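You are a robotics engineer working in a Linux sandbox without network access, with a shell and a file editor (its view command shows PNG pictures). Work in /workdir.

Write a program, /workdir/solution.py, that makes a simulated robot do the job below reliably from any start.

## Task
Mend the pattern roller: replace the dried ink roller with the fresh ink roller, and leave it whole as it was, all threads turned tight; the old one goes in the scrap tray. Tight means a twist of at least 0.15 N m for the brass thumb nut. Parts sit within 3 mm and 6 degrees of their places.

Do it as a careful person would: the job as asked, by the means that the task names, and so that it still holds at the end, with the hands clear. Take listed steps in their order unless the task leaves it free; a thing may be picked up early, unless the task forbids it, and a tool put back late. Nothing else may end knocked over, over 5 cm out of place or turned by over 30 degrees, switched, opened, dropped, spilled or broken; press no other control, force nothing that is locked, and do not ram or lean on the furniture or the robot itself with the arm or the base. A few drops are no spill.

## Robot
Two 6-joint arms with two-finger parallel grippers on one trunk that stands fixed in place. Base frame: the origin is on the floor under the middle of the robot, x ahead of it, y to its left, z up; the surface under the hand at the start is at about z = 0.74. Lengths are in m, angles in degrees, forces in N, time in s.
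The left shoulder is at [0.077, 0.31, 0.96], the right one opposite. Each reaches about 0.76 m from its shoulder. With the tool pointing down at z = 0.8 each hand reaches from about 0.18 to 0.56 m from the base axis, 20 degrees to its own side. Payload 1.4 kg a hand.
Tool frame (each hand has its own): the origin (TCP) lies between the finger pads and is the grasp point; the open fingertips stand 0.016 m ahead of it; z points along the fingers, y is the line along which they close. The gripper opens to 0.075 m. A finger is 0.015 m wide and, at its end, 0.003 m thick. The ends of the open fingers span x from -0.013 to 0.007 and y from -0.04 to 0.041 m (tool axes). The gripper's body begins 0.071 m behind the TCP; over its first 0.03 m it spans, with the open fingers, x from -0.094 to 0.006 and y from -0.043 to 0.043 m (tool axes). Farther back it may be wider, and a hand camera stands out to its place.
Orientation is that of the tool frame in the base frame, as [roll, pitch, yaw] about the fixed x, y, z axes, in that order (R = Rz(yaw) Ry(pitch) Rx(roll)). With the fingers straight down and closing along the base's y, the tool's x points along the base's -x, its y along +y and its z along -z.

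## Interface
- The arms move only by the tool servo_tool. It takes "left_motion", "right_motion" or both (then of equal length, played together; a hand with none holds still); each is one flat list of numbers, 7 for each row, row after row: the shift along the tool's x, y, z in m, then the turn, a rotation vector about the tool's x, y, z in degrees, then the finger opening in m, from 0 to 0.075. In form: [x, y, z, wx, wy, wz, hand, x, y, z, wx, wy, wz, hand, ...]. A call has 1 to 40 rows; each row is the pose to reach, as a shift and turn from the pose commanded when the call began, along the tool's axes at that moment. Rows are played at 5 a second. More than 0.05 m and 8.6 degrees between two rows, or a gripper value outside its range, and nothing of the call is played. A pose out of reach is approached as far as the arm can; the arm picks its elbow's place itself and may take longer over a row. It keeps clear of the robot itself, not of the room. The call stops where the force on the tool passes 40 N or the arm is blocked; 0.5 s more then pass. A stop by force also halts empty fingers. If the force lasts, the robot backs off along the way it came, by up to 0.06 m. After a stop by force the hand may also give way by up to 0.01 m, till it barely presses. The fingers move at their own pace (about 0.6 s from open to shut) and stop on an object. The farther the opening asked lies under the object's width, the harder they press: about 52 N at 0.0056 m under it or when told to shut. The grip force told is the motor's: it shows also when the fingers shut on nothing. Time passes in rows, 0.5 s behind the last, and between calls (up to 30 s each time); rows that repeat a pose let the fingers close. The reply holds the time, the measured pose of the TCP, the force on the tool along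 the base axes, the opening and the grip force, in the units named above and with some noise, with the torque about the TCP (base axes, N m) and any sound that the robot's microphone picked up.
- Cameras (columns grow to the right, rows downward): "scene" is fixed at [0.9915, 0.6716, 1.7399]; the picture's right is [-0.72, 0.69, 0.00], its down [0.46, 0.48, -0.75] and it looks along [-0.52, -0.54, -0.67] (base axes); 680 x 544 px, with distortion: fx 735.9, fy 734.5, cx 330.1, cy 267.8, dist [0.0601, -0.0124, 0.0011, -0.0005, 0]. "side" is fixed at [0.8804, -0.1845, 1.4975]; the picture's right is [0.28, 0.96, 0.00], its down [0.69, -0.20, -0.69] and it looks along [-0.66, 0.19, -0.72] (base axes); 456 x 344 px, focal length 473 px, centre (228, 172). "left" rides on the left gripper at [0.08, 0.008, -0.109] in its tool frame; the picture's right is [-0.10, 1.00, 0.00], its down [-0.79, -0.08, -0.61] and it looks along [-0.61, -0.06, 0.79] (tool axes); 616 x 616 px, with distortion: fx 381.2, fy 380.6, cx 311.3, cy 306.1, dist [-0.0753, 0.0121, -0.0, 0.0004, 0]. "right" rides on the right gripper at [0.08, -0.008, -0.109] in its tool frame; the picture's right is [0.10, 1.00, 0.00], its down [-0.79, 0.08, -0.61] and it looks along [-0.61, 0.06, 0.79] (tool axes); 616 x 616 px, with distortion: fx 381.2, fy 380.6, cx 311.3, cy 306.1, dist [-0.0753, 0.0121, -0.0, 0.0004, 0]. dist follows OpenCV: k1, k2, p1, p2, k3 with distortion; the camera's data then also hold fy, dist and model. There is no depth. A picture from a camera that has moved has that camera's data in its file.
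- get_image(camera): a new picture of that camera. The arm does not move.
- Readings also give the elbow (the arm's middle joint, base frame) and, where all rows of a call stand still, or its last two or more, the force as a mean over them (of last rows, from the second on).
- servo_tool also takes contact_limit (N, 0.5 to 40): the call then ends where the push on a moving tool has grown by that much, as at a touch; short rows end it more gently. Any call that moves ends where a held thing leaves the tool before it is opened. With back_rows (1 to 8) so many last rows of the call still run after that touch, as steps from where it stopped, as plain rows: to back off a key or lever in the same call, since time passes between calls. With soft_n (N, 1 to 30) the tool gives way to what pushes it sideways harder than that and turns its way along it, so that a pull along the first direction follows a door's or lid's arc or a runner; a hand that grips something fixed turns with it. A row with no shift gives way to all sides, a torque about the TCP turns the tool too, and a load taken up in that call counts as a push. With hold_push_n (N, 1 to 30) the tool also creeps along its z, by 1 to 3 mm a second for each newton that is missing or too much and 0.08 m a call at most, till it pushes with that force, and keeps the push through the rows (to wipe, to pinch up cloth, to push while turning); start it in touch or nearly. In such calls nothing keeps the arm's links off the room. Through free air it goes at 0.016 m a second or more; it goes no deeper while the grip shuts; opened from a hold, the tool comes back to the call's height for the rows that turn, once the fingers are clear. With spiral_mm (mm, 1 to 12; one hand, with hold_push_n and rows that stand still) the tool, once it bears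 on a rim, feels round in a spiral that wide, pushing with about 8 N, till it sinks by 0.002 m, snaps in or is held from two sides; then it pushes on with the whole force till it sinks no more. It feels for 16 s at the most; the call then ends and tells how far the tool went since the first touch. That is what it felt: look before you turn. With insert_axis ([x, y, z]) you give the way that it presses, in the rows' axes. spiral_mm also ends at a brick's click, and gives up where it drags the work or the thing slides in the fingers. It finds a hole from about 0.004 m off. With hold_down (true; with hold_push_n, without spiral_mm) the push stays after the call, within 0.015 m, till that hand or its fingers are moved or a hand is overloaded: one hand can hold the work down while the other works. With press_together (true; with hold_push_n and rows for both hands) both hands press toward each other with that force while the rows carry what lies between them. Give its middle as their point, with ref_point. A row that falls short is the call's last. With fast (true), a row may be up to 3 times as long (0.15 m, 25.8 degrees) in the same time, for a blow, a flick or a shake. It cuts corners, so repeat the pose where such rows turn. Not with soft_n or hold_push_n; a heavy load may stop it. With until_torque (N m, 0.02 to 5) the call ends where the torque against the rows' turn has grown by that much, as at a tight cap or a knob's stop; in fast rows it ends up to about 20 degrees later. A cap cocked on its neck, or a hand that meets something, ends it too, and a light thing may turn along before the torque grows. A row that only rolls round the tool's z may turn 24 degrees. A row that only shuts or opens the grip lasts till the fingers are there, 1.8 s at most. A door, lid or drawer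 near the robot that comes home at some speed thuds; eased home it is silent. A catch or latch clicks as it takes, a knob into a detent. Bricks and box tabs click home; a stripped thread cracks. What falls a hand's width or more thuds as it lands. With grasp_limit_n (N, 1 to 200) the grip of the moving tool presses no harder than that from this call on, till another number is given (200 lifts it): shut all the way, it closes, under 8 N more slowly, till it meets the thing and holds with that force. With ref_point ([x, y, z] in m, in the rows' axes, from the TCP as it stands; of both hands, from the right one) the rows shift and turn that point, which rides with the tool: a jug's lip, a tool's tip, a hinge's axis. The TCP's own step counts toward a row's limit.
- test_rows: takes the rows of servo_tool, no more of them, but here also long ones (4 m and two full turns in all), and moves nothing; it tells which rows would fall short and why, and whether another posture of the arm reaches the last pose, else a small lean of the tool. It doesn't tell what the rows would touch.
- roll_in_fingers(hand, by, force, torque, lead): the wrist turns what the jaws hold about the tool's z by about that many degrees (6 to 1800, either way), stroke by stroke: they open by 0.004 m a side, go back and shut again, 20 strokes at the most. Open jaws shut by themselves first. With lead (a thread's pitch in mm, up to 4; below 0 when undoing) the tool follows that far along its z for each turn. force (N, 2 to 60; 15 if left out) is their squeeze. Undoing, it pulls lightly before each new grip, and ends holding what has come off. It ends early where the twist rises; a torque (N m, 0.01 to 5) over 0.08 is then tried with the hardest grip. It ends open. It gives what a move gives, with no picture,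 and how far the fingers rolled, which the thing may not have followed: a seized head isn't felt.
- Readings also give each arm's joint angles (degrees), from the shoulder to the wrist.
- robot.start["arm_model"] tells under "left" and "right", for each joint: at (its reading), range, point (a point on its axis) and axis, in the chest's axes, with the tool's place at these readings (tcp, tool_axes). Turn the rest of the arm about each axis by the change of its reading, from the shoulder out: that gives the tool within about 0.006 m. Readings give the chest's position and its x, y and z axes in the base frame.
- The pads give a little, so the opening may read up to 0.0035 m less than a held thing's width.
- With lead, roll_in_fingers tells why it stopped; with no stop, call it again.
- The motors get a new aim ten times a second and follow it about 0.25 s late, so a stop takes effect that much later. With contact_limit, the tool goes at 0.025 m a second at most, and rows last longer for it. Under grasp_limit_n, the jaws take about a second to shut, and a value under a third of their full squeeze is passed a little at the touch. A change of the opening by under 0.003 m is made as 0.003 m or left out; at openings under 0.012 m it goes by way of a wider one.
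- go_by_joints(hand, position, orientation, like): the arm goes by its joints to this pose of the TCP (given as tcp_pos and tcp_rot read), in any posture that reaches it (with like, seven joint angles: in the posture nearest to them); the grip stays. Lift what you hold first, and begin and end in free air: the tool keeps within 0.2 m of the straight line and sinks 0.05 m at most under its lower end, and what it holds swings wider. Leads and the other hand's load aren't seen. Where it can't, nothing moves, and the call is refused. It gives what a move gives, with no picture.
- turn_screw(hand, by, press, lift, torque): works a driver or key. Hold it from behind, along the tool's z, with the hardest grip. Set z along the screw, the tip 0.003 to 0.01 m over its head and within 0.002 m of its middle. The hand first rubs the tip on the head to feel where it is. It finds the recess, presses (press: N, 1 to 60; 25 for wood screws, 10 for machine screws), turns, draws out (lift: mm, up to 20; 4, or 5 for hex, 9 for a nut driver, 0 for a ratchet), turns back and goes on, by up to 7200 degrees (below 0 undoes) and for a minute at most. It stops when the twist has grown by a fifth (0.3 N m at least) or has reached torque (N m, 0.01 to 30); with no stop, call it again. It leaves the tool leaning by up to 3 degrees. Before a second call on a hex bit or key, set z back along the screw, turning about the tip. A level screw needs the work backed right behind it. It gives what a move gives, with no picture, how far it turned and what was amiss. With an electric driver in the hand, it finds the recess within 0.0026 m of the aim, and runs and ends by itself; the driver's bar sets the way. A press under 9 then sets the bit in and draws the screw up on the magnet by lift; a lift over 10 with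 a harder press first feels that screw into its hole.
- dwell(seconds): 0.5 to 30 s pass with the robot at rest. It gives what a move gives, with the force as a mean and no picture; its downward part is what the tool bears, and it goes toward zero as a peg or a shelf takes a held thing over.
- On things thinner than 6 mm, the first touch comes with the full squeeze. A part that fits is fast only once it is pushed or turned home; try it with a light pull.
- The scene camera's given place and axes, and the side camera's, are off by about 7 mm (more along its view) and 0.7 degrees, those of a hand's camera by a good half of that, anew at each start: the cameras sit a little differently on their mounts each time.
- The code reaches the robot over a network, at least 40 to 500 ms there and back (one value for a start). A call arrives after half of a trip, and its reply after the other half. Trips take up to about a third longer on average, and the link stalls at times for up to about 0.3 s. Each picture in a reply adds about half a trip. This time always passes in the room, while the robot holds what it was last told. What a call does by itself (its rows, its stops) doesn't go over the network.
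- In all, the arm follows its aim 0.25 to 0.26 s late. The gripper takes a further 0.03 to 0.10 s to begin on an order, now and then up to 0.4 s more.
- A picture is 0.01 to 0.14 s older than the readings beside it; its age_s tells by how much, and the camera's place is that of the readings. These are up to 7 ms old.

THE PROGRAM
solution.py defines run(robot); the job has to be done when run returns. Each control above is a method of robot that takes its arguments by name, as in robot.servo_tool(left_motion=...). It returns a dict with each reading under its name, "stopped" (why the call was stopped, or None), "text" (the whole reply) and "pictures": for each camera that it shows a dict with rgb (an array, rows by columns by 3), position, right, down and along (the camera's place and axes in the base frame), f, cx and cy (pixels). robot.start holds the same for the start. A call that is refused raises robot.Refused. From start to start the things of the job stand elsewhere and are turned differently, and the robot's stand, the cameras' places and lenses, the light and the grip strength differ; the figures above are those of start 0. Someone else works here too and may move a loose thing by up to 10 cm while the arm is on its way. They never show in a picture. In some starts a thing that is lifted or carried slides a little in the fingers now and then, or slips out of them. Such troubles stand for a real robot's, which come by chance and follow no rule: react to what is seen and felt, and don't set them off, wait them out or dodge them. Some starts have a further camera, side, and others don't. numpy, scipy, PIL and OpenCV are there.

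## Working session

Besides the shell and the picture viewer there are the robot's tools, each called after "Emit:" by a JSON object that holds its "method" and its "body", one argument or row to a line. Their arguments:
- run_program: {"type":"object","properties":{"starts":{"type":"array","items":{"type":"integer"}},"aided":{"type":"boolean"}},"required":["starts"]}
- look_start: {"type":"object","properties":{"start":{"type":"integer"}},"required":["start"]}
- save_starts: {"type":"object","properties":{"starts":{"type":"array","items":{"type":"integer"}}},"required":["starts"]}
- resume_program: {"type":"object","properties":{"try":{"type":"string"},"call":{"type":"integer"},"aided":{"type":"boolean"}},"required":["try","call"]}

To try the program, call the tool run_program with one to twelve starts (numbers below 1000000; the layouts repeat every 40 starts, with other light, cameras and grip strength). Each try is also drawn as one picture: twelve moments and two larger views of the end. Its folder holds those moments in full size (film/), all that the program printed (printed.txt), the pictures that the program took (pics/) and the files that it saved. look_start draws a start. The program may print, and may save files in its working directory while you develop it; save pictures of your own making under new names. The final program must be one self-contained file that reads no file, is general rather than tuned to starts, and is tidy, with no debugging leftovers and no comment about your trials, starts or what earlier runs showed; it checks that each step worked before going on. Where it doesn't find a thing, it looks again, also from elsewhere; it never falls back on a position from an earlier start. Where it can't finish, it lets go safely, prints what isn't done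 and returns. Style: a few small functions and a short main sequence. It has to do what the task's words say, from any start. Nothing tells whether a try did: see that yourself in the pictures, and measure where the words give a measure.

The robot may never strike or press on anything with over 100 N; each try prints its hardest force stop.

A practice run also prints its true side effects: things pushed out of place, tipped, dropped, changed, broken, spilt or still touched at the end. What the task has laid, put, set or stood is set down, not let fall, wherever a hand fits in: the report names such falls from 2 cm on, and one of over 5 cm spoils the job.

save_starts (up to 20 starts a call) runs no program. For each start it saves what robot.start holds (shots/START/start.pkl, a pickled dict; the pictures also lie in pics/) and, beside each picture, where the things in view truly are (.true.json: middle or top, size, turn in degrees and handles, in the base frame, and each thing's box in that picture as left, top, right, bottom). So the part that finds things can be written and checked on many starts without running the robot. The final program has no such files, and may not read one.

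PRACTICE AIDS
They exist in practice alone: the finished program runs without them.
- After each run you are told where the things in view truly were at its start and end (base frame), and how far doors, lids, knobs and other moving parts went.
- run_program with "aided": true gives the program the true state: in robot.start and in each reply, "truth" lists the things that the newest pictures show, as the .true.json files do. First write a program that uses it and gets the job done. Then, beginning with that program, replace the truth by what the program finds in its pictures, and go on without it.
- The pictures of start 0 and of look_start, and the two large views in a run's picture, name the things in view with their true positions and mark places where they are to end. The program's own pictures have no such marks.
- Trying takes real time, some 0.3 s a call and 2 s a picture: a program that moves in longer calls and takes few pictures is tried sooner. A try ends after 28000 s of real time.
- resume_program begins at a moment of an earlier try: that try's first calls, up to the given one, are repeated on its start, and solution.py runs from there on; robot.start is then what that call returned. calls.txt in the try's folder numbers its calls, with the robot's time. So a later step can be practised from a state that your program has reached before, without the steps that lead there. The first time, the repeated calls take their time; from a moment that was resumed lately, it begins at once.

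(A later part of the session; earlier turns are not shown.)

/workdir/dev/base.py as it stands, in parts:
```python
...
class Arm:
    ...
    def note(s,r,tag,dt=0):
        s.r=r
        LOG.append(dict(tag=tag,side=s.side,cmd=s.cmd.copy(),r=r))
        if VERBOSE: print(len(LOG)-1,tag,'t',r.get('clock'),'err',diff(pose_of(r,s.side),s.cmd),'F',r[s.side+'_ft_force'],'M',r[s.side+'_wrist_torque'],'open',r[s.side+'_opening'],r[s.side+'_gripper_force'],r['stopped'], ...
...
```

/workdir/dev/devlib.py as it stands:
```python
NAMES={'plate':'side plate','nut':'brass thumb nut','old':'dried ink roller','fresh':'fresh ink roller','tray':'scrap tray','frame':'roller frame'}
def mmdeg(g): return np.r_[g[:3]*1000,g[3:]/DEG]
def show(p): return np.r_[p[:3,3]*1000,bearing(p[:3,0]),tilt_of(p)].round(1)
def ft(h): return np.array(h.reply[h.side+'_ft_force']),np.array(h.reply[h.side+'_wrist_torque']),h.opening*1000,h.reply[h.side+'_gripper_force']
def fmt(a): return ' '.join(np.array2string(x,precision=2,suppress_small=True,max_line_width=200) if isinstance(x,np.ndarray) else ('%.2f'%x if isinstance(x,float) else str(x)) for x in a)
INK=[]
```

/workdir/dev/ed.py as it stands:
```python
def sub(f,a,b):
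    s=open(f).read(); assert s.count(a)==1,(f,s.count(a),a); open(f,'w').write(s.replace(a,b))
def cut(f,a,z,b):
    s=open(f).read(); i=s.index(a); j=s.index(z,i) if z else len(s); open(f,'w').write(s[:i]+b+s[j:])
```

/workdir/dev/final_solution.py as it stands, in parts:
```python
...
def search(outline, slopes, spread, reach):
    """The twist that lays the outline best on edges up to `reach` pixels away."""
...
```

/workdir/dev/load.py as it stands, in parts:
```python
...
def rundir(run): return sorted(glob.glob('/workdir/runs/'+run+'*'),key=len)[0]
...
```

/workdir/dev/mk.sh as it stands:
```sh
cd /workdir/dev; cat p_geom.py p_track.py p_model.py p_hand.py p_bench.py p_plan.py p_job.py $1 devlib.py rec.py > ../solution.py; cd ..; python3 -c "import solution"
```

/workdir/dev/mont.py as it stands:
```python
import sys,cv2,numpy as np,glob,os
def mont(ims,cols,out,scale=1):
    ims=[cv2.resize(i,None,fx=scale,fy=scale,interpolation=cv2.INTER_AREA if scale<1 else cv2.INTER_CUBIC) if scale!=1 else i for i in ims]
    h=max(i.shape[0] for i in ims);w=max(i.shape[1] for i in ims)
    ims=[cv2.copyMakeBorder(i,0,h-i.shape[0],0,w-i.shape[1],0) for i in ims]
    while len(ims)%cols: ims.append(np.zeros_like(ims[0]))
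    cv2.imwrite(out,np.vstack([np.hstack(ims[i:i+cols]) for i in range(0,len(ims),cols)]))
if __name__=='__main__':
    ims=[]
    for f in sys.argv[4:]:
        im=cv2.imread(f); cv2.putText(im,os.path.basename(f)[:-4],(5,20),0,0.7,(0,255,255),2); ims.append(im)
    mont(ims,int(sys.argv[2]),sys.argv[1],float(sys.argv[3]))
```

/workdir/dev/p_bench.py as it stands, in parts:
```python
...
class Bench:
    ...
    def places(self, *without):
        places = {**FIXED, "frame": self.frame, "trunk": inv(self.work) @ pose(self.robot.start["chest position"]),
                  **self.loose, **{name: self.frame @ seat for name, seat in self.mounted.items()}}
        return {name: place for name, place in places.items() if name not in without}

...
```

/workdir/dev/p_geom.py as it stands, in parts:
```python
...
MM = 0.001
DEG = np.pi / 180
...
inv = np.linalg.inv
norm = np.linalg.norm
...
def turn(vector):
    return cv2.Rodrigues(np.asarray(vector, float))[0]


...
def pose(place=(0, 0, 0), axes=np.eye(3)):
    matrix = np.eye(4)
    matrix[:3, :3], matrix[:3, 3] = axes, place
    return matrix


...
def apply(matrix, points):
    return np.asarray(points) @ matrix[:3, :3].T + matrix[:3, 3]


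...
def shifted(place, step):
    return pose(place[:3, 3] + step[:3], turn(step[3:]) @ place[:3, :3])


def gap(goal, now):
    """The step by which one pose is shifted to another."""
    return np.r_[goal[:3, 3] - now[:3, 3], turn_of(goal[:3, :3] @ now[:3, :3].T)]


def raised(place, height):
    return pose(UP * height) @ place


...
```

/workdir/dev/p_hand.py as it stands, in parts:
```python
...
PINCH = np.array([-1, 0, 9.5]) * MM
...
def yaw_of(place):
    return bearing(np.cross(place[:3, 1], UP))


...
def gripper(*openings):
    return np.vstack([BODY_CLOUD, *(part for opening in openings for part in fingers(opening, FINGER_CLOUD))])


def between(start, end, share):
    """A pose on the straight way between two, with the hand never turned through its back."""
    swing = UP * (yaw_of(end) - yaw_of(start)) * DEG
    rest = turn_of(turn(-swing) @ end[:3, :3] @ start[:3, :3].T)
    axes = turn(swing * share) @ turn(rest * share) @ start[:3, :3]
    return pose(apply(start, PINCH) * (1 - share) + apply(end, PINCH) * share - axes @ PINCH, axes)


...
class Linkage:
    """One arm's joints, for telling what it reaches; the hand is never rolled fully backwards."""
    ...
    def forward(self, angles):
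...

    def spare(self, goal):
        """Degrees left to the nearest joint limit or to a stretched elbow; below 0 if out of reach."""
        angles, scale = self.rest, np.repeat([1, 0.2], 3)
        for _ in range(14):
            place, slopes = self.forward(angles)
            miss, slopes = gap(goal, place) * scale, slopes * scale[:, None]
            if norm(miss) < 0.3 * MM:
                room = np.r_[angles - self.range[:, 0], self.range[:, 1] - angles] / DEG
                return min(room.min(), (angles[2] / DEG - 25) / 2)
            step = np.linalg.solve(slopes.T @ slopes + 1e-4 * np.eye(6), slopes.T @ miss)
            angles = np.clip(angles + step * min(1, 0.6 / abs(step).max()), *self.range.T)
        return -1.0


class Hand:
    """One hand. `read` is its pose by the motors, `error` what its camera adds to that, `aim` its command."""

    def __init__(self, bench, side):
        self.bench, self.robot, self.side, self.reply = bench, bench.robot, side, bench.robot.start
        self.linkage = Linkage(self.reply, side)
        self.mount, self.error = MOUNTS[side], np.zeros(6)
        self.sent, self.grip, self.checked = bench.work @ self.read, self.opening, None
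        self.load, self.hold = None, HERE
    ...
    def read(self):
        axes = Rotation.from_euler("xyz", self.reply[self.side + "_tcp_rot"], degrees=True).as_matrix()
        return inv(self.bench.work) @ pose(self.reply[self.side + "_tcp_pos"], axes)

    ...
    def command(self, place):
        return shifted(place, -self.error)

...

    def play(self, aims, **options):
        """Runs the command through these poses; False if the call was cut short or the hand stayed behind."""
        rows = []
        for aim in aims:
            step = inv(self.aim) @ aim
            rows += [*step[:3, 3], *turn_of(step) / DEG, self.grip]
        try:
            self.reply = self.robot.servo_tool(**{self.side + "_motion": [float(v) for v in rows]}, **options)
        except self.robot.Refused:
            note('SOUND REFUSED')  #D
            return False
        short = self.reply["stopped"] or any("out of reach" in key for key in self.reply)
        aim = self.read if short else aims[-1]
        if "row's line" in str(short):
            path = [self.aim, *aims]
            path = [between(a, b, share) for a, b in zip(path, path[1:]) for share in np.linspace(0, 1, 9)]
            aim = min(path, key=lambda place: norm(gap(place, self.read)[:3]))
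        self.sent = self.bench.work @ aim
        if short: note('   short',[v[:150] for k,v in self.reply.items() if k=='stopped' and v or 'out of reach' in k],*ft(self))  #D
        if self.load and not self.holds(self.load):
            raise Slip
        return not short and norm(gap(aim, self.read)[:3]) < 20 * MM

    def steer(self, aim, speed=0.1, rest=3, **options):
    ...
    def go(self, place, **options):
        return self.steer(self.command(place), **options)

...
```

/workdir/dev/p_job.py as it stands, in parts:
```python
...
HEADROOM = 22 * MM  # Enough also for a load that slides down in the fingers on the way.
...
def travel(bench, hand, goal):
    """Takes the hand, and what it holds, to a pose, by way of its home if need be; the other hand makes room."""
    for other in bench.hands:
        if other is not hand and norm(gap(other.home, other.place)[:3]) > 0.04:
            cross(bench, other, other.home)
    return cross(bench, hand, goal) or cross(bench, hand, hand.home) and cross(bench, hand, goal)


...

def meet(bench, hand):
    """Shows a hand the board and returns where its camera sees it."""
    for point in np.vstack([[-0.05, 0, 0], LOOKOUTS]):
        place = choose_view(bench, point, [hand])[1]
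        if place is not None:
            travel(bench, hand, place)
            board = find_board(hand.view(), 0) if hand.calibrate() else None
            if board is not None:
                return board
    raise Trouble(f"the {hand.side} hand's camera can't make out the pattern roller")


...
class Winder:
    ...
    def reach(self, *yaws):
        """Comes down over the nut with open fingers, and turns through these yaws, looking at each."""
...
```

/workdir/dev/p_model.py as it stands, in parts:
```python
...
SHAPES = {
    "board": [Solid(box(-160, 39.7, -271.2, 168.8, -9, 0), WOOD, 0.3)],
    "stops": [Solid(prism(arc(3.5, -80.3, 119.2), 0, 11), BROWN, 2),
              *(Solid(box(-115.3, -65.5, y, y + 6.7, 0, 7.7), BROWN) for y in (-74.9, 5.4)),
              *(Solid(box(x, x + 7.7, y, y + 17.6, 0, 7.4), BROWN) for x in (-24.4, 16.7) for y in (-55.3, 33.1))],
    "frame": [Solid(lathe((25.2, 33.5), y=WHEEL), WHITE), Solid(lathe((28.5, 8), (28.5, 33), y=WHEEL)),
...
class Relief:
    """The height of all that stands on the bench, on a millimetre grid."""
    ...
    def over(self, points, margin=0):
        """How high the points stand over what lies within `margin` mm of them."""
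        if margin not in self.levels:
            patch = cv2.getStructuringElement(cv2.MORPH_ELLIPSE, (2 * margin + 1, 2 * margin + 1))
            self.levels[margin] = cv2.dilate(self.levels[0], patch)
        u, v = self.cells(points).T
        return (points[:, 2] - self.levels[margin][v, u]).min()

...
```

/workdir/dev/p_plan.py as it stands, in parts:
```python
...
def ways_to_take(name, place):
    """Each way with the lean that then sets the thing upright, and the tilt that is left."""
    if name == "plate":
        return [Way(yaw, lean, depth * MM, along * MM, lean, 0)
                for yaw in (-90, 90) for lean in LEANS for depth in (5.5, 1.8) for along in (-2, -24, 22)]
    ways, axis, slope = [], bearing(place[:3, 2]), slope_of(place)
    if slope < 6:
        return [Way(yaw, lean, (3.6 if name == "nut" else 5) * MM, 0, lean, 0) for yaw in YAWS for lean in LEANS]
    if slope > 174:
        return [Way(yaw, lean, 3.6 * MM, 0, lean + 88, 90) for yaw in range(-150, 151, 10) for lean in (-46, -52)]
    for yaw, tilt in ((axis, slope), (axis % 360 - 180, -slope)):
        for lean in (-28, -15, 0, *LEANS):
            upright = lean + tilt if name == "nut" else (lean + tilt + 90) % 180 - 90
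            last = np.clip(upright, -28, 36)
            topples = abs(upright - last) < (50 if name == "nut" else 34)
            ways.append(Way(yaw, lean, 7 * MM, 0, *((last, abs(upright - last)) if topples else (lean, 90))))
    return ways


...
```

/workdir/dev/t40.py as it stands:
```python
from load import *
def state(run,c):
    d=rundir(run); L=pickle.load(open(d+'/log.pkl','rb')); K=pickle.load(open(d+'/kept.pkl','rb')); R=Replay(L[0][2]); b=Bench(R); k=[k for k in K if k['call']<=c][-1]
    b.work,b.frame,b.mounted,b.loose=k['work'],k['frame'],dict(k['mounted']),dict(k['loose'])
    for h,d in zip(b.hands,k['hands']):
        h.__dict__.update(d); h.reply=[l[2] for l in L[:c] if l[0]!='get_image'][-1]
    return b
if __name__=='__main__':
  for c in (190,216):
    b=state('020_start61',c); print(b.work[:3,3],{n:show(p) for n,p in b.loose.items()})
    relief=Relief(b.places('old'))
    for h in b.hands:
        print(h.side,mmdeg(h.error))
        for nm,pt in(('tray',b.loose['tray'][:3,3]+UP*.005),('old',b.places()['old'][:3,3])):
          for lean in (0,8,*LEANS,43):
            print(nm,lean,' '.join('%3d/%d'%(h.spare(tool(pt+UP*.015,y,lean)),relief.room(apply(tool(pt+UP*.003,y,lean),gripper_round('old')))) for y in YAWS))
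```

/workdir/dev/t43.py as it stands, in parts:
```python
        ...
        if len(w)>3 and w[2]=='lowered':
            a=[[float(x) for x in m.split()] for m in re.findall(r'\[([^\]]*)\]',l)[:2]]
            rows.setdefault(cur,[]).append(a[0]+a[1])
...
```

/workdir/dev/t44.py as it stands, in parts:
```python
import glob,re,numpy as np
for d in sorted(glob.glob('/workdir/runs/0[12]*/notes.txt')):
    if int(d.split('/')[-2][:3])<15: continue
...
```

```bash
cd /workdir/dev; python3 - <<'E'
from ed import *
cut('p_hand.py','    def spare(self, goal):','class Hand:','''    def solve(self, goal):
        """The joint angles that come nearest to a pose, and whether they reach it."""
        angles, scale = self.rest, np.repeat([1, 0.2], 3)
        for _ in range(14):
            place, slopes = self.forward(angles)
            miss, slopes = gap(goal, place) * scale, slopes * scale[:, None]
            if norm(miss) < 0.3 * MM:
                return angles, True
            step = np.linalg.solve(slopes.T @ slopes + 1e-4 * np.eye(6), slopes.T @ miss)
            angles = np.clip(angles + step * min(1, 0.6 / abs(step).max()), *self.range.T)
        return angles, False

    def spare(self, goal):
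        """Degrees left to the nearest joint limit or to a stretched elbow; below 0 if out of reach."""
        angles, reached = self.solve(goal)
        room = np.r_[angles - self.range[:, 0], self.range[:, 1] - angles] / DEG
        return min(room.min(), (angles[2] / DEG - 25) / 2) if reached else -1.0


''')
sub('p_hand.py','''    def play(self, aims''','''    def midway(self, start, end):
        """The pose at which each joint is halfway between two poses."""
        angles = [self.linkage.solve(self.bench.work @ self.command(place))[0] for place in (start, end)]
        return shifted(inv(self.bench.work) @ self.linkage.forward(np.mean(angles, 0))[0], self.error)

    def play(self, aims''')
sub('p_hand.py','''        aim = self.read if short else aims[-1]
''','''        behind = norm(gap(aims[-1], self.read)[:3])
        aim = self.read if short or behind > 12 * MM else aims[-1]
''')
sub('p_hand.py','''        return not short and norm(gap(aim, self.read)[:3]) < 20 * MM
''','''        if behind > 12 * MM and not short: note('   BEHIND',behind*1000)  #D
        return not short and behind < 20 * MM
''')
cut('p_job.py','    return cross(bench, hand, goal) or cross','def meet','''    if cross(bench, hand, goal):
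        return True
    cross(bench, hand, hand.home)
    return cross(bench, hand, goal)


def cross(bench, hand, goal, splits=2):
    """Goes to a pose by the lowest way that clears the bench and stays in reach; False if the hand didn't get there."""
    relief, points = Relief(bench.places()), gripper(hand.opening, hand.grip)
    if hand.load:
        points = np.vstack([points, apply(hand.hold, SHAPES[hand.load][0].cloud)])
    ends, shares, speed = (hand.place, goal), np.linspace(0, 1, 41), 0.1 if hand.load else 0.2
    flat = [raised(end, -apply(end, PINCH)[2]) for end in ends]
    level = HEADROOM - min(relief.over(apply(between(*flat, share), points), 10) for share in shares)
    lifts = [max(level - apply(end, PINCH)[2], 0) for end in ends]
    start, end = map(raised, ends, lifts)
    if splits and any(hand.spare(between(start, end, share)) < 1 for share in shares[4:-1:4]):
        middle = hand.midway(start, end)
        middle = raised(middle, max(HEADROOM - relief.over(apply(middle, points), 10), 0))
        note('   split',splits,show(middle),yaw_of(middle))  #D
        return cross(bench, hand, middle, splits - 1) and cross(bench, hand, goal, splits - 1)
    if lifts[0]:
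        hand.go(start, speed=speed, rest=0)
    if lifts[1] and not hand.go(end, speed=speed, rest=2):
        return False
    return hand.go(goal, speed=0.06 if lifts[1] else speed, rest=4)


''')
sub('p_plan.py','''lean + 88, 90) for yaw in range(-150, 151, 10) for lean in (-46, -52)]''','''lean + 85, 90) for yaw in range(-150, 151, 10) for lean in (-42, -48)]''')
E
cat > t52.py <<'E'
from t40 import *
import sys
exec(open('p_job.py').read())
def P(r,s): return pose(r[s+'_tcp_pos'],Rotation.from_euler('xyz',r[s+'_tcp_rot'],degrees=True).as_matrix())
def rows(kw,s): return [pose(v[:3],turn(v[3:6]*DEG)) for v in np.reshape(kw[s+'_motion'],(-1,7))]
def setp(h,W): h.reply={**h.reply,h.side+'_tcp_pos':W[:3,3],h.side+'_tcp_rot':Rotation.from_matrix(W[:3,:3]).as_euler('xyz',degrees=True)}; h.sent=W
SP=[]
def play(self,aims,**o):
    SP.append(min(self.linkage.spare(self.bench.work@a) for a in aims)); setp(self,self.bench.work@aims[-1]); return True
Hand.play=play
if __name__=='__main__':
 for run,s,c in (('024_start80','left',310),('024_start80','right',326),('024_start80','right',582),('024_start87','left',237),('025_start0','left',229),('025_start0','right',268),('025_start2','left',117),('025_start2','right',168),('025_start5','left',118),('025_start5','right',230),('025_start6','left',164),('025_start6','left',185),('025_start6','right',228),('025_start13','left',140)):
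    L=pickle.load(open(rundir(run)+'/log.pkl','rb')); o=[]
    for sp in(0,2):
        b=state(run,c); h=b.hands[s=='right']; W=P(h.reply,s); setp(h,W); goal=shifted(inv(b.work)@W@rows(L[c][1],s)[-1],h.error); SP.clear()
        e=(round(h.spare(h.place)),round(h.spare(goal))); cross(b,h,goal,sp); o.append([round(x) for x in SP])
    print(run,s,c,e,o)
E
python3 t52.py
```

```text
024_start80 left 310 (20, 14) [[17, -1, 14], [17, 12, 10]]
024_start80 right 326 (27, 14) [[27, -1, 14], [27, 18, 20, 20, 12, 14]]
024_start80 right 582 (24, 13) [[24, -1], [17, 10]]
024_start87 left 237 (16, 10) [[15, -1], [15, 10, 10]]
025_start0 left 229 (10, 30) [[10, -1, 30], [10, 4, 20, 15]]
025_start0 right 268 (24, 13) [[24, -1], [17, 10]]
025_start2 left 117 (27, 21) [[26, -1, 21], [25, 13, 22, 22, 12]]
025_start2 right 168 (12, 18) [[12, -1], [9, 11]]
025_start5 left 118 (26, 17) [[26, -1, 17], [26, 18, 23, 24, 11]]
025_start5 right 230 (12, 47) [[12, -1, 47], [12, 9, 29, 29]]
025_start6 left 164 (9, 16) [[9, -1], [9, 7, 10, 9, 9, 12, 10]]
025_start6 left 185 (16, 30) [[16, -1, 30], [16, 10, 22, 16]]
025_start6 right 228 (20, 9) [[20, -1, 9], [10, 12, 8]]
025_start13 left 140 (21, 38) [[21, -1, 38], [21, 18, 29, 26]]
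```

```bash
cd /workdir/dev; cat > t53.py <<'E'
from load import *
import re
for d in sorted(glob.glob('/workdir/runs/0[12]*_*')):
    if not os.path.exists(d+'/notes.txt') or os.path.basename(d)<'018': continue
    N=open(d+'/notes.txt').read().split('\n'); name=tilt=None
    for l in N:
        m=re.search(r' load (\w+) .* tilt ([\d.]+)',l)
        if m: name,tilt=m[1],float(m[2])
        if 'lowered' in l:
            v=[np.array(x.split(),float) for x in re.findall(r'\[([^\]]*)\]',l)[:2]]; lat=max(norm(x[:2]) for x in v)
            if lat>1.9 or tilt>5: print(os.path.basename(d),l[:9],name,'lat %.1f z %.1f tilt %.1f'%(lat,max(x[2] for x in v),tilt),l[l.find('T('):][:24])
        if ' align' in l and tilt>8: print(os.path.basename(d),l[:9],name,'ALIGN tilt',tilt,l[l.find('T('):][:24])
E
python3 t53.py; cat > t54.py <<'E'
from t52 import *
n=0
for d in sorted(glob.glob('/workdir/runs/02[23]_*'))[::2]:
    L=pickle.load(open(d+'/log.pkl','rb')); o=[]
    for s in('left','right'):
        lk=Linkage(L[0][2],s); last=L[0][2]
        for c,(nm,kw,r) in enumerate(L):
            if nm!='servo_tool' or s+'_motion' not in kw: continue
            R=rows(kw,s)
            if norm(R[-1][:3,3])>.05:
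                n+=1; m=min(lk.spare(P(last,s)@x) for x in R[::2])
                if m<2: o.append((s[0],c,round(m,1)))
            last=r
    print(os.path.basename(d),o)
print(n)
E
python3 t54.py
```

```text
023_start98 257 473s  fresh lat 24.7 z 33.8 tilt 5.9 T(25,-3,53 -76/7) T(26,-
023_start98 259 476s  fresh lat 24.8 z 33.4 tilt 5.8 T(25,-3,53 -76/6) T(26,-
024_start80 481 1046s plate lat 0.4 z 15.4 tilt 6.3 T(0,-1,50 -89/6) T(0,-47
024_start80 483 1050s plate lat 0.4 z 10.1 tilt 6.3 T(0,-1,45 -89/6) T(0,-48
024_start85 355 619s  plate lat 1.0 z 16.6 tilt 9.6 T(3,-2,49 -85/10) T(0,-4
024_start85 357 622s  plate lat 1.2 z 16.6 tilt 10.3 T(4,-2,48 -85/10) T(0,-4
024_start85 360 627s  plate ALIGN tilt 10.48 T(3,-3,58 -85/11)
024_start85 368 640s  plate lat 0.9 z 17.0 tilt 8.8 T(3,-2,50 -86/9) T(0,-49
024_start85 370 642s  plate lat 0.9 z 16.4 tilt 10.2 T(3,-2,48 -85/10) T(0,-4
024_start85 373 648s  plate ALIGN tilt 9.47 T(4,-3,60 -85/10)
024_start85 377 654s  plate lat 0.7 z 16.8 tilt 8.2 T(4,-2,51 -85/8) T(0,-49
024_start85 379 656s  plate lat 1.2 z 16.2 tilt 10.1 T(4,-2,48 -85/10) T(0,-4
024_start85 382 662s  plate ALIGN tilt 8.44 T(4,-3,60 -86/9)
024_start85 388 671s  plate lat 0.5 z 16.0 tilt 6.4 T(4,-2,51 -86/7) T(0,-49
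024_start85 390 674s  plate lat 1.0 z 15.7 tilt 9.6 T(4,-2,48 -86/10) T(0,-4
024_start85 393 679s  plate ALIGN tilt 9.17 T(4,-3,60 -86/10)
024_start85 395 682s  plate lat 1.0 z 15.6 tilt 9.7 T(4,-2,48 -86/10) T(0,-4
024_start85 397 685s  plate lat 1.0 z 15.9 tilt 9.8 T(4,-2,48 -86/10) T(0,-4
024_start85 402 693s  plate lat 0.8 z 15.7 tilt 8.5 T(4,-2,49 -86/9) T(0,-49
024_start85 404 696s  plate lat 1.0 z 15.6 tilt 9.7 T(4,-2,48 -86/11) T(0,-4
024_start85 409 704s  plate lat 1.0 z 15.4 tilt 8.5 T(4,-2,49 -86/9) T(0,-49
024_start85 411 707s  plate lat 1.0 z 15.8 tilt 9.9 T(4,-2,48 -86/11) T(0,-4
024_start85 416 716s  plate lat 1.1 z 15.5 tilt 7.4 T(4,-2,50 -86/8) T(0,-49
024_start85 418 718s  plate lat 1.3 z 15.5 tilt 7.8 T(4,-1,50 -86/8) T(0,-49
024_start85 423 726s  plate lat 0.7 z 15.6 tilt 5.5 T(4,-2,52 -86/6) T(0,-49
024_start85 425 728s  plate lat 1.4 z 15.5 tilt 6.0 T(4,-1,51 -86/6) T(0,-49
024_start85 430 736s  plate lat 2.0 z 16.1 tilt 4.5 T(6,-2,53 -86/5) T(0,-49
024_start85 432 739s  plate lat 2.9 z 16.2 tilt 5.8 T(6,-1,52 -87/6) T(0,-49
024_start85 437 747s  plate lat 1.1 z 16.1 tilt 5.0 T(5,-2,52 -86/5) T(0,-49
024_start85 439 749s  plate lat 1.5 z 16.4 tilt 6.4 T(4,-1,51 -87/6) T(0,-48
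024_start85 480 819s  plate lat 1.9 z 17.3 tilt 0.2 T(3,-1,56 -87/0) T(0,-48
024_start85 482 823s  plate lat 13.0 z 13.2 tilt 2.4 T(7,7,51 -88/6) T(0,-48,
024_start85 484 825s  plate lat 21.1 z 14.0 tilt 4.5 T(10,15,50 -88/6) T(0,-4
024_start87 409 785s  nut lat 3.0 z 3.5 tilt 0.2 T(6,-44,57 42/163) T(0,-
024_start87 411 788s  nut lat 8.3 z 0.7 tilt 1.1 T(12,-43,54 42/154) T(0,
025_start2 289 543s  nut lat 3.9 z 4.2 tilt 2.0 T(6,-49,58 -155/175) T(1
025_start2 291 546s  nut lat 9.6 z 2.5 tilt 15.8 T(10,-52,54 -153/155) T(
025_start2 293 548s  nut lat 12.3 z -3.0 tilt 14.9 T(13,-54,49 -155/164) T(
025_start6 275 524s  nut lat 1.1 z 4.1 tilt 6.2 T(3,-45,58 138/174) T(0,
025_start6 277 527s  nut lat 5.0 z -0.6 tilt 5.8 T(6,-46,54 117/134) T(0,
022_start45 [('l', 2, np.float64(1.8))]
022_start52 []
022_start56 []
022_start59 []
023_start60 []
023_start65 []
023_start68 []
023_start73 []
023_start77 []
023_start79 []
270
```

```bash
cd /workdir; ls; ls dev | head -100; wc -l dev/p_*.py; cat dev/p_job.py
```

```text
dev
pics
runs
shots
solution.py
start0
tab.py
v
ba.py
ba2.py
bak
bak2
bak3
bak4
base.py
common.py
devlib.py
e1.py
e2.py
e3.py
e4.py
e5.py
e6.py
ed.py
final.py
final_solution.py
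fing.pkl
geo.py
kin.py
last.sh
load.py
mk.sh
model0.py
mont.py
o1
o2
old_geom.py
old_hand.py
old_model.py
old_track.py
p_bench.py
p_geom.py
p_hand.py
p_head.py
p_job.py
p_model.py
p_plan.py
p_track.py
par.sh
rec.py
reg.py
sum.py
t1.py
t10.py
t11.py
t12.py
t13.py
t14.py
t15.py
t16.py
t17.py
t18.py
t19.py
t2.py
t20.py
t21.py
t22.py
t23.py
t24.py
t25.py
t26.py
t3.py
t30.py
t31.py
t32.py
t33.py
t34.py
t35.py
t36.py
t37.py
t38.py
t4.py
t40.py
t41.py
t42.py
t43.py
t44.py
t45.py
t46.py
t47.py
t48.py
t49.py
t5.py
t50.py
t51.py
t52.py
t53.py
t54.py
t6.py
t7.py
t8.py
t9.py
views.pkl
vis0.py
vw.py
x1.py
x2.py
x_drop.py
  186 dev/p_bench.py
   87 dev/p_geom.py
  227 dev/p_hand.py
    7 dev/p_head.py
  539 dev/p_job.py
  107 dev/p_model.py
  153 dev/p_plan.py
  211 dev/p_track.py
 1517 total
# ---------------------------------------------------------------- moving about and looking

HEADROOM = 22 * MM  # Enough also for a load that slides down in the fingers on the way.
LOOKOUTS = np.array([[-6, 0, 0], [-6, -16, 0], [-6, 16, 0], [-18, -10, 0], [-18, 10, 0], [6, -10, 0], [6, 10, 0],
                     [-8, -32, 0], [-8, 28, 0]]) / 100


def travel(bench, hand, goal):
    """Takes the hand, and what it holds, to a pose, by way of its home if need be; the other hand makes room."""
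    for other in bench.hands:
        if other is not hand and norm(gap(other.home, other.place)[:3]) > 0.04:
            cross(bench, other, other.home)
    if cross(bench, hand, goal):
        return True
    cross(bench, hand, hand.home)
    return cross(bench, hand, goal)


def cross(bench, hand, goal, splits=2):
    """Goes to a pose by the lowest way that clears the bench and stays in reach; False if the hand didn't get there."""
    relief, points = Relief(bench.places()), gripper(hand.opening, hand.grip)
    if hand.load:
        points = np.vstack([points, apply(hand.hold, SHAPES[hand.load][0].cloud)])
    ends, shares, speed = (hand.place, goal), np.linspace(0, 1, 41), 0.1 if hand.load else 0.2
    flat = [raised(end, -apply(end, PINCH)[2]) for end in ends]
    level = HEADROOM - min(relief.over(apply(between(*flat, share), points), 10) for share in shares)
    lifts = [max(level - apply(end, PINCH)[2], 0) for end in ends]
    start, end = map(raised, ends, lifts)
    if splits and any(hand.spare(between(start, end, share)) < 1 for share in shares[4:-1:4]):
        middle = hand.midway(start, end)
        middle = raised(middle, max(HEADROOM - relief.over(apply(middle, points), 10), 0))
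        note('   split',splits,show(middle),yaw_of(middle))  #D
        return cross(bench, hand, middle, splits - 1) and cross(bench, hand, goal, splits - 1)
    if lifts[0]:
        hand.go(start, speed=speed, rest=0)
    if lifts[1] and not hand.go(end, speed=speed, rest=2):
        return False
    return hand.go(goal, speed=0.06 if lifts[1] else speed, rest=4)


def meet(bench, hand):
    """Shows a hand the board and returns where its camera sees it."""
    for point in np.vstack([[-0.05, 0, 0], LOOKOUTS]):
        place = choose_view(bench, point, [hand])[1]
        if place is not None:
            travel(bench, hand, place)
            board = find_board(hand.view(), 0) if hand.calibrate() else None
            if board is not None:
                return board
    raise Trouble(f"the {hand.side} hand's camera can't make out the pattern roller")


def begin(bench):
    """Finds the board, and how far each hand truly is from where its motors read."""
    found = (find_board(Picture(bench.robot.start["pictures"][name]), bench.work[2, 3]) for name in bench.cameras)
    board = next((place for place in found if place is not None), None)
    if board is None:
        board = bench.work @ meet(bench, bench.hands[1])
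    bench.work = standing([*board[:2, 3], bench.work[2, 3]], bearing(board[:3, 0]))
    for hand in bench.hands:
        board = meet(bench, hand)
        hand.error, hand.checked = gap(inv(board) @ hand.place, hand.read), hand.read
        picture = bench.look(hand)
        for name in ("fresh", "tray"):
            if not bench.track(picture, name):
                bench.spot(picture, name)
    for name in ("fresh", "tray"):
        if name not in bench.loose:
            bench.spot(bench.overlook("scene"), name)
            seek(bench, name)


def check_frame(bench):
    """Looks at the frame from well above if the last look didn't make it out."""
    for point in LOOKOUTS:
        if bench.sure:
            return
        hand, place = choose_view(bench, point / 2, bench.hands)
        if hand:
            travel(bench, hand, place)
            bench.look(hand)
    raise Trouble("the roller frame does not lie in its cleats")


def survey(bench):
    """Looks from afar at the things that were loose from the start, and from close by if one seems moved."""
    picture = bench.overlook("scene")
    for name in {"fresh", "tray"} & set(bench.loose):
        before = bench.loose[name]
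        if bench.track(picture, name) or bench.spot(picture, name):
            if norm(gap(bench.loose[name], before)[:3]) < 20 * MM:
                bench.loose[name] = before
            else:
                seek(bench, name)


def clues(bench, name, last):
    """Where to look for a thing: where it was, where the fixed cameras show it, and all round."""
    yield last
    for camera in bench.cameras:
        if bench.spot(bench.overlook(camera), name):
            yield bench.loose.pop(name)[:3, 3]
    yield from LOOKOUTS


def seek(bench, name):
    """Forgets where a thing was and looks for it from above."""
    last = bench.places().get(name, pose(LOOKOUTS[0]))[:3, 3]
    bench.loose.pop(name, None)
    bench.mounted.pop(name, None)
    for point in clues(bench, name, last):
        hand, place = choose_view(bench, point * [1, 1, 0], [hand for hand in bench.hands if hand.load] or bench.hands)
        if hand:
            travel(bench, hand, place)
            picture = bench.look(hand)
            if name in SEATS and on_frame(last) and bench.seated(picture, name) or bench.spot(picture, name):
                return
    raise Trouble(f"the {TITLES[name]} is nowhere to be seen")


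def confirm(bench, hand, name):
    """Looks where a thing has come to rest."""
    picture = bench.look(hand)
    if not (on_frame(bench.places()[name][:3, 3]) and bench.seated(picture, name) or bench.track(picture, name)):
        seek(bench, name)


# ---------------------------------------------------------------- taking and putting

TITLES = {"nut": "thumb nut", "plate": "side plate", "old": "dried roller", "fresh": "fresh roller",
          "tray": "scrap tray"}
SQUEEZE = {"nut": 25, "plate": 30, "old": 20, "fresh": 20}
ENTRY = {"nut": 58 * MM, "plate": 56 * MM, "old": 56.5 * MM, "fresh": 56.5 * MM}
PLACES = {**SEATS, "nut": raised(SEATS["nut"], THREAD)}
SLANT = 0.3 * MM  # The hand's camera looks in from the side and sees the load nearer by this much.


def missing(bench, picture, name):
    """Whether a loose thing is not where it was, though that place is in plain view."""
    if name not in bench.loose or bench.track(picture, name):
        return False
    return not bench.hidden(picture.place, bench.loose[name][None, :3, 3], bench.places(name, "board"))


def approach(bench, name, plan):
    """Brings the open fingers round a thing in steps, looking at each; False if it isn't as planned."""
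    hand, relief, planned = plan.hand, Relief(bench.places(name)), bench.places()[name]
    hand.grip = width_of(name, 7 * MM)
    take = grasp(name, planned, plan.way, relief)[0]
    if not travel(bench, hand, raised(take, 40 * MM)):
        return False
    for height in (2 * HALF[name][2] + 8 * MM, 0, None):
        if missing(bench, bench.look(hand), name) and height is not None:
            seek(bench, name)
            return False
        last, (take, depth) = take, grasp(name, bench.places()[name], plan.way, relief)
        change, tipped = gap(take, last), abs(tilt_of(bench.places()[name]) - tilt_of(planned))
        if norm(change[:3]) > 15 * MM or norm(change[3:]) > 20 * DEG or tipped > 12 or min(depth, hand.spare(take)) < 0:
            note('   replan',mmdeg(change),tipped,depth*1000,hand.spare(take))  #D
            return False
        if height is not None and not hand.go(raised(take, height), speed=0.025, contact_limit=12):
            hand.rise(30 * MM)
            return False
    hand.settle(take, 1.3 * MM, 4)
    return True


def comes_free(bench, hand):
    """Lifts the load a little; False, and it is lowered again, if the frame comes up with it."""
    frame, start, point, heights = bench.frame, hand.aim, inv(bench.frame) @ hand.place @ hand.hold, []
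    for _ in range(6):
        bench.look(hand, LIFT)
        heights.append([(hand.place @ hand.hold)[2, 3], (bench.frame @ point)[2, 3]])
        rise, lift = np.subtract(heights[-1], heights[0])
        note('   lifted?',np.array([0,rise,lift])*1000,truth(bench,hand.load),truth(bench,'frame'))  #D
        if rise > 3.5 * MM:
            break
        hand.rise(4 * MM, speed=0.02, rest=2)
    bench.frame, free = frame, lift < max(rise / 2, 1.5 * MM)
    if not free:
        hand.steer(raised(start, -1 * MM), speed=0.01)
    return free


def pick(bench, name, plan):
    """Shuts the fingers on a thing and lifts it off its pins; False if that failed."""
    hand = plan.hand
    hand.set_grip(0, SQUEEZE[name])
    note('gripped',name,*ft(hand))  #D
    if not hand.holds(name):
        return False
    bench.track(bench.look(hand), name)
    place = bench.places()[name]
    hand.load, hand.hold = name, inv(hand.place) @ place
    note('hold',name,mmdeg(gap(place,pose(apply(hand.place,PINCH))))[:3])  #D
    bench.mounted.pop(name, None)
    bench.loose.pop(name, None)
    if on_frame(place[:3, 3]):
        if not comes_free(bench, hand):
            return False
        hand.rise(ENTRY[name] + 6 * MM - (hand.place @ hand.hold)[2, 3], speed=0.025, rest=0)
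    return True


def release(hand, name):
    """Opens the fingers and lifts them clear; what they held is taken to lie where it is."""
    if hand.load:
        hand.bench.loose[name], hand.load = upended(name, hand.place @ hand.hold), None
    hand.set_grip(width_of(name, 5 * MM))
    hand.rise(35 * MM, speed=0.05)


def carry(bench, plan, goal, height):
    """Brings the load over its goal and looks."""
    hand = plan.hand
    travel(bench, hand, raised(carrying(hand.load, hand.hold, plan.put, goal), height))
    return bench.look(hand)


def set_down(bench, name, plan):
    """Lowers the load onto its goal till it touches."""
    hand = plan.hand
    carry(bench, plan, plan.goal, 25 * MM)
    put = carrying(name, hand.hold, plan.put, plan.goal)
    hand.go(raised(put, 8 * MM), speed=0.03, rest=1, contact_limit=8)
    for push in (4, 6, 9):
        hand.go(raised(put, -6 * MM), speed=0.012, rest=2, contact_limit=push)
        note('down',show(hand.place@hand.hold),(hand.place - put)[2, 3]*1000,truth(bench,name))  #D
        if (hand.place - put)[2, 3] < 3 * MM:
            break
    return True


def tray_floor(bench):
    return pose(bench.loose["tray"][:3, 3] + UP * 5 * MM)


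def lay_in_tray(bench, name, plan):
    for _ in range(4):
        goal = tray_floor(bench)
        if not bench.track(carry(bench, plan, goal, 25 * MM), "tray"):
            seek(bench, "tray")
        elif norm(gap(tray_floor(bench), goal)[:3]) < 15 * MM:
            return set_down(bench, name, plan._replace(goal=tray_floor(bench)))
    return False


def true_seat(bench, picture, name):
    """A part's seat, moved to where the picture shows its post."""
    if name not in POSTS:
        return PLACES[name]
    post = Fit(picture, [([(POSTS[name], bench.frame)], bench.frame, spread(0.5, 0.5, 0, 0, 0, 0))], 0,
               placed(bench.places("frame")))
    note('post',post.match,post.seen,mmdeg(gap(post.motions[0]@bench.frame,bench.frame))[:2])  #D
    return inv(bench.frame) @ (post.motions[0] if post.match > 0.5 else HERE) @ bench.frame @ PLACES[name]


def lower(bench, hand, offsets):
    """Lowers the load while it makes headway, as the joints' friction may feel like a touch; True once it is home."""
    for count in range(4):
        before = offsets()[:, 2].max()
        hand.rise(-before - 6 * MM, speed=0.012, contact_limit=9 if count else 6)
        bench.look(hand)
        height = offsets()[:, 2].max()
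        note('lowered',offsets()[0]*1000,offsets()[1]*1000,*ft(hand),truth(bench,hand.load),truth(bench,'frame'))  #D
        if height < 1.2 * MM or count and before - height < 1 * MM:
            break
    return height < 2 * MM


def slide_on(bench, name, plan):
    """Lines the load up with its pins by the hand's camera and lowers it onto them; False if it won't go."""
    hand, lead = plan.hand, np.r_[SLANT * plan.put[:2, 0], ENTRY[name] + 3 * MM - PLACES[name][2, 3]]
    seat = true_seat(bench, carry(bench, plan, bench.frame @ PLACES[name], lead[2] + 11 * MM), name)
    holes = np.array([[0, y * (name == "plate"), -HALF[name][2]] for y in (STUD * MM, WHEEL * MM)])

    def miss():
        return gap(pose(lead) @ carrying(name, hand.hold, plan.put, bench.frame @ seat), hand.place)

    def offsets():
        return apply(hand.place @ hand.hold, holes) - apply(bench.frame @ seat, holes)

    aim = shifted(hand.aim, miss())
    for count in range(1, 21):
        if not bench.sure or norm(gap(aim, hand.aim)[:3]) > 40 * MM or norm(gap(aim, hand.aim)[3:]) > 20 * DEG:
            break
        hand.swoop(aim)
        bench.look(hand)
        note('  align',mmdeg(miss()),norm((offsets() - lead)[:, :2], axis=1)*1000,truth(bench,hand.load))  #D
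        aim = shifted(aim, miss() * max(1 / count, 0.4))
        if bench.sure and norm((offsets() - lead)[:, :2], axis=1).max() < (0.6 + 0.05 * count) * MM:
            if lower(bench, hand, offsets):
                return True
            shift = np.clip(lead[:2] - offsets()[:, :2].mean(0) / 2, -0.9 * MM, 0.9 * MM) - lead[:2]
            lead[:2] += shift
            aim = pose([*shift, 0]) @ aim
            hand.rise(lead[2] - offsets()[:, 2].min(), speed=0.02, rest=0)
    return False


def move(bench, name, plan, put):
    """Picks a thing, puts it and lets go; what won't go to its goal is put back."""
    origin = bench.places()[name]
    try:
        if pick(bench, name, plan):
            back = plan._replace(put=plan.hand.place, goal=origin)
            if not put(bench, name, plan):
                set_down(bench, name, back)
    except Slip:
        note('SLIP',name,truth(bench,name))  #D
        print(f"The {TITLES[name]} slipped out of the fingers.")
    release(plan.hand, name)
    confirm(bench, plan.hand, name)


def deliver(bench, name, goals, put, done):
    """Takes a thing to one of its goals, by way of the board if need be, till it is seen to be there."""
    if name not in bench.places():
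        seek(bench, name)
    tried = []
    for _ in range(15):
        if done():
            return
        if name == "nut" and bench.in_place(name) and not unscrew(bench):
            continue
        check_frame(bench)
        survey(bench)
        upright = slope_of(bench.places()[name]) < 6
        direct = choose(bench, name, goals(), tried) if upright or put is not slide_on else None
        plan = direct or choose(bench, name, resting_places(bench, name), tried)
        if plan is None:
            seek(bench, name)
            continue
        tried.append(plan)
        if approach(bench, name, plan):
            move(bench, name, plan, put if direct else set_down)
    if not done():
        raise Trouble(f"the {TITLES[name]} could not be brought to its place")


def set_aside(bench, name):
    deliver(bench, name, lambda: resting_places(bench, name), set_down,
            lambda: name in bench.loose and not on_frame(bench.loose[name][:3, 3]))


def scrap(bench, name):
    def in_tray():
        if "tray" not in bench.loose:
            seek(bench, "tray")
        return (abs(apply(inv(bench.loose["tray"]), bench.places()[name][:3, 3])) < [30 * MM, 30 * MM, 14 * MM]).all()

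    deliver(bench, name, lambda: [tray_floor(bench)], lay_in_tray, in_tray)


def mount(bench, name):
    deliver(bench, name, lambda: [bench.frame @ PLACES[name]], slide_on, lambda: bench.in_place(name))


# ---------------------------------------------------------------- the thumb nut

HARDEST = 200
TIGHT, AIMED = 0.15, 0.27


def nut_height(bench):
    """How far the nut stands above its seat, in mm and so in turns."""
    return (bench.places()["nut"] - SEATS["nut"])[2, 3] / MM


class Winder:
    """The hand that turns the nut, in strokes between two yaws; its error is measured along the stroke."""

    def __init__(self, bench):
        self.bench, self.errors = bench, {}
        self.hand, self.lean, (self.low, self.high) = choose_strokes(bench)

    def place(self, yaw, height=0.0):
        middle = self.bench.places()["nut"][:3, 3]
        place = tool(middle, yaw, self.lean)
        return raised(place, height + middle[2] - 2.8 * MM - apply(place, FINGER)[:, 2].min())

    def error(self, yaw):
        yaws, errors = zip(*sorted(self.errors.items()))
        return np.array([np.interp(yaw, yaws, values) for values in np.transpose(errors)])

    def look(self, yaw):
        self.bench.look(self.hand)
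        self.errors[yaw] = self.hand.error

    def swing(self, end, height=0.0, rest=0, **options):
        """Turns the hand about the nut."""
        hand, start = self.hand, yaw_of(shifted(self.hand.aim, self.hand.error))
        yaws = np.linspace(start, end, 2 + int(abs(end - start) // (20 if options.get("fast") else 7.5)))
        free = hand.play([shifted(self.place(yaw, height), -self.error(yaw)) for yaw in [*yaws[1:], *[end] * rest]],
                         **options)
        hand.error = self.error(yaw_of(hand.place))
        return free

    def reach(self, *yaws):
        """Comes down over the nut with open fingers, and turns through these yaws, looking at each."""
        self.hand.grip = width_of("nut", 9 * MM)
        if not travel(self.bench, self.hand, self.place(yaws[0], 30 * MM)):
            raise Trouble("the hand can't get over the thumb nut")
        self.look(yaws[0])
        self.hand.go(self.place(yaws[0], 10 * MM), speed=0.04)
        for yaw in yaws:
            self.swing(yaw, 10 * MM, rest=2)
            self.look(yaw)

    def grip(self, yaw, squeeze):
        self.hand.go(self.place(yaw), speed=0.025, rest=2)
        self.hand.settle(self.place(yaw), 1.8 * MM, 2)
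        self.hand.set_grip(0, squeeze)
        return self.hand.holds("nut")

    def swing_back(self, yaw):
        self.swing(yaw, 1.5 * MM, rest=3, fast=True)
        self.look(yaw)

    def leave(self):
        """Lifts the open fingers and looks; True if the nut is on its stud."""
        self.hand.rise(25 * MM, speed=0.05)
        confirm(self.bench, self.hand, "nut")
        return "nut" in self.bench.mounted

    def wind(self, turns):
        """Turns the nut in strokes, up or, till it bears, down; True if it is then still on its stud."""
        bench, hand = self.bench, self.hand
        strokes = int(np.ceil(abs(turns) * 360 / (self.high - self.low)))
        start = self.low if turns > 0 else self.high
        end = start + turns * 360 / strokes
        self.reach(*np.linspace(end, start, 4))
        note('errors',*[mmdeg(e).round(1) for y,e in sorted(self.errors.items())])  #D
        for count in range(strokes):
            if count:
                self.swing_back(start)
            held = self.grip(start, HARDEST if turns > 0 else 25)
            before = ft(hand)  #D
            free = held and self.swing(end, **({} if turns > 0 else {"until_torque": TIGHT}))
            height = nut_height(bench) + (yaw_of(hand.place) - start) / 360
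            note('stroke',yaw_of(hand.place),*before,'->',*ft(hand),height,truth(bench,'nut'))  #D
            bench.mounted["nut"] = raised(SEATS["nut"], np.clip(height * MM, 0, THREAD))
            done = not hand.holds("nut") or turns < 0 and not free and height < 1.5
            hand.set_grip(width_of("nut", 9 * MM))
            if done:
                break
        return self.leave()

    def twists(self, span, height=0.0):
        """Turns clockwise in small steps and gives the torque after each."""
        for yaw in np.arange(self.high - 3, max(self.low, self.high - span), -3):
            self.swing(yaw, height, rest=2)
            note('  twist',float(yaw),yaw_of(self.hand.place),*ft(self.hand))  #D
            yield self.hand.torque

    def tighten(self):
        """Turns the seated nut on with the hardest grip; returns the twist it bore, less the joints' friction."""
        self.reach(self.high)
        friction, best = max(np.mean(list(self.twists(21, 4 * MM))[1:]), 0), 0
        for _ in range(3):
            self.swing_back(self.high)
            readings = [0, 0]
            for torque in self.twists(120) if self.grip(self.high, HARDEST) else ():
                readings.append(torque - friction)
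                best = max(best, np.mean(readings[-3:]))
                if best > AIMED:
                    break
            self.hand.set_grip(width_of("nut", 9 * MM))
            if best > AIMED:
                break
        note('tight',friction,best,nut_height(self.bench))  #D
        return best * self.leave()


def unscrew(bench):
    """Winds the nut off its thread; True if it is then seen to ride high on the stud."""
    return Winder(bench).wind(THREAD / MM + 0.6 - nut_height(bench)) and nut_height(bench) > 3.5


def fasten(bench):
    """Puts the nut on, winds it down and tightens it; it is put on anew if it doesn't take its thread."""
    for _ in range(5):
        mount(bench, "nut")
        if nut_height(bench) < 2:  # Upside down it slides down the stud without taking the thread.
            bench.mounted["nut"] = SEATS["nut"] @ FLIP
            mount(bench, "nut")
        winder = Winder(bench)
        if not winder.wind(-nut_height(bench) - 1.5):
            continue
        if nut_height(bench) > 4:
            set_aside(bench, "nut")
            continue
        twist_borne = winder.tighten()
        print(f"The thumb nut bears a twist of {twist_borne:.2f} N m.")
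        if twist_borne > 1.4 * TIGHT:
            return
    raise Trouble("the thumb nut is not tight")


# ---------------------------------------------------------------- the job

def inspect(bench):
    """A last look at the side plate and into the tray."""
    hand, place = choose_view(bench, np.array([0, -30 * MM, 0]), bench.hands)
    travel(bench, hand, place)
    if not bench.seated(bench.look(hand), "plate"):
        raise Trouble("the side plate does not sit in its place")
    seek(bench, "tray")
    if not bench.track(bench.look(min(bench.hands, key=lambda hand: norm(hand.place[:2, 3]))), "old"):
        seek(bench, "old")
    scrap(bench, "old")


def withdraw(bench):
    """Sets down whatever is still held and takes the hands away."""
    for hand in bench.hands:
        with suppress(Slip):
            if hand.load:
                hand.rise(TABLE - (hand.place @ hand.hold)[2, 3], speed=0.02, contact_limit=5)
        if hand.opening < 35 * MM:
            release(hand, hand.load or "plate")
        cross(bench, hand, hand.home)


def run(robot):
    bench = Bench(robot)
    try:
        begin(bench)
        set_aside(bench, "nut")
        set_aside(bench, "plate")
        scrap(bench, "old")
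        mount(bench, "fresh")
        mount(bench, "plate")
        fasten(bench)
        inspect(bench)
        print("The pattern roller is mended and the dried roller lies in the scrap tray.")
    except Trouble as trouble:
        print(f"The job is not done: {trouble}.")
    withdraw(bench)
```

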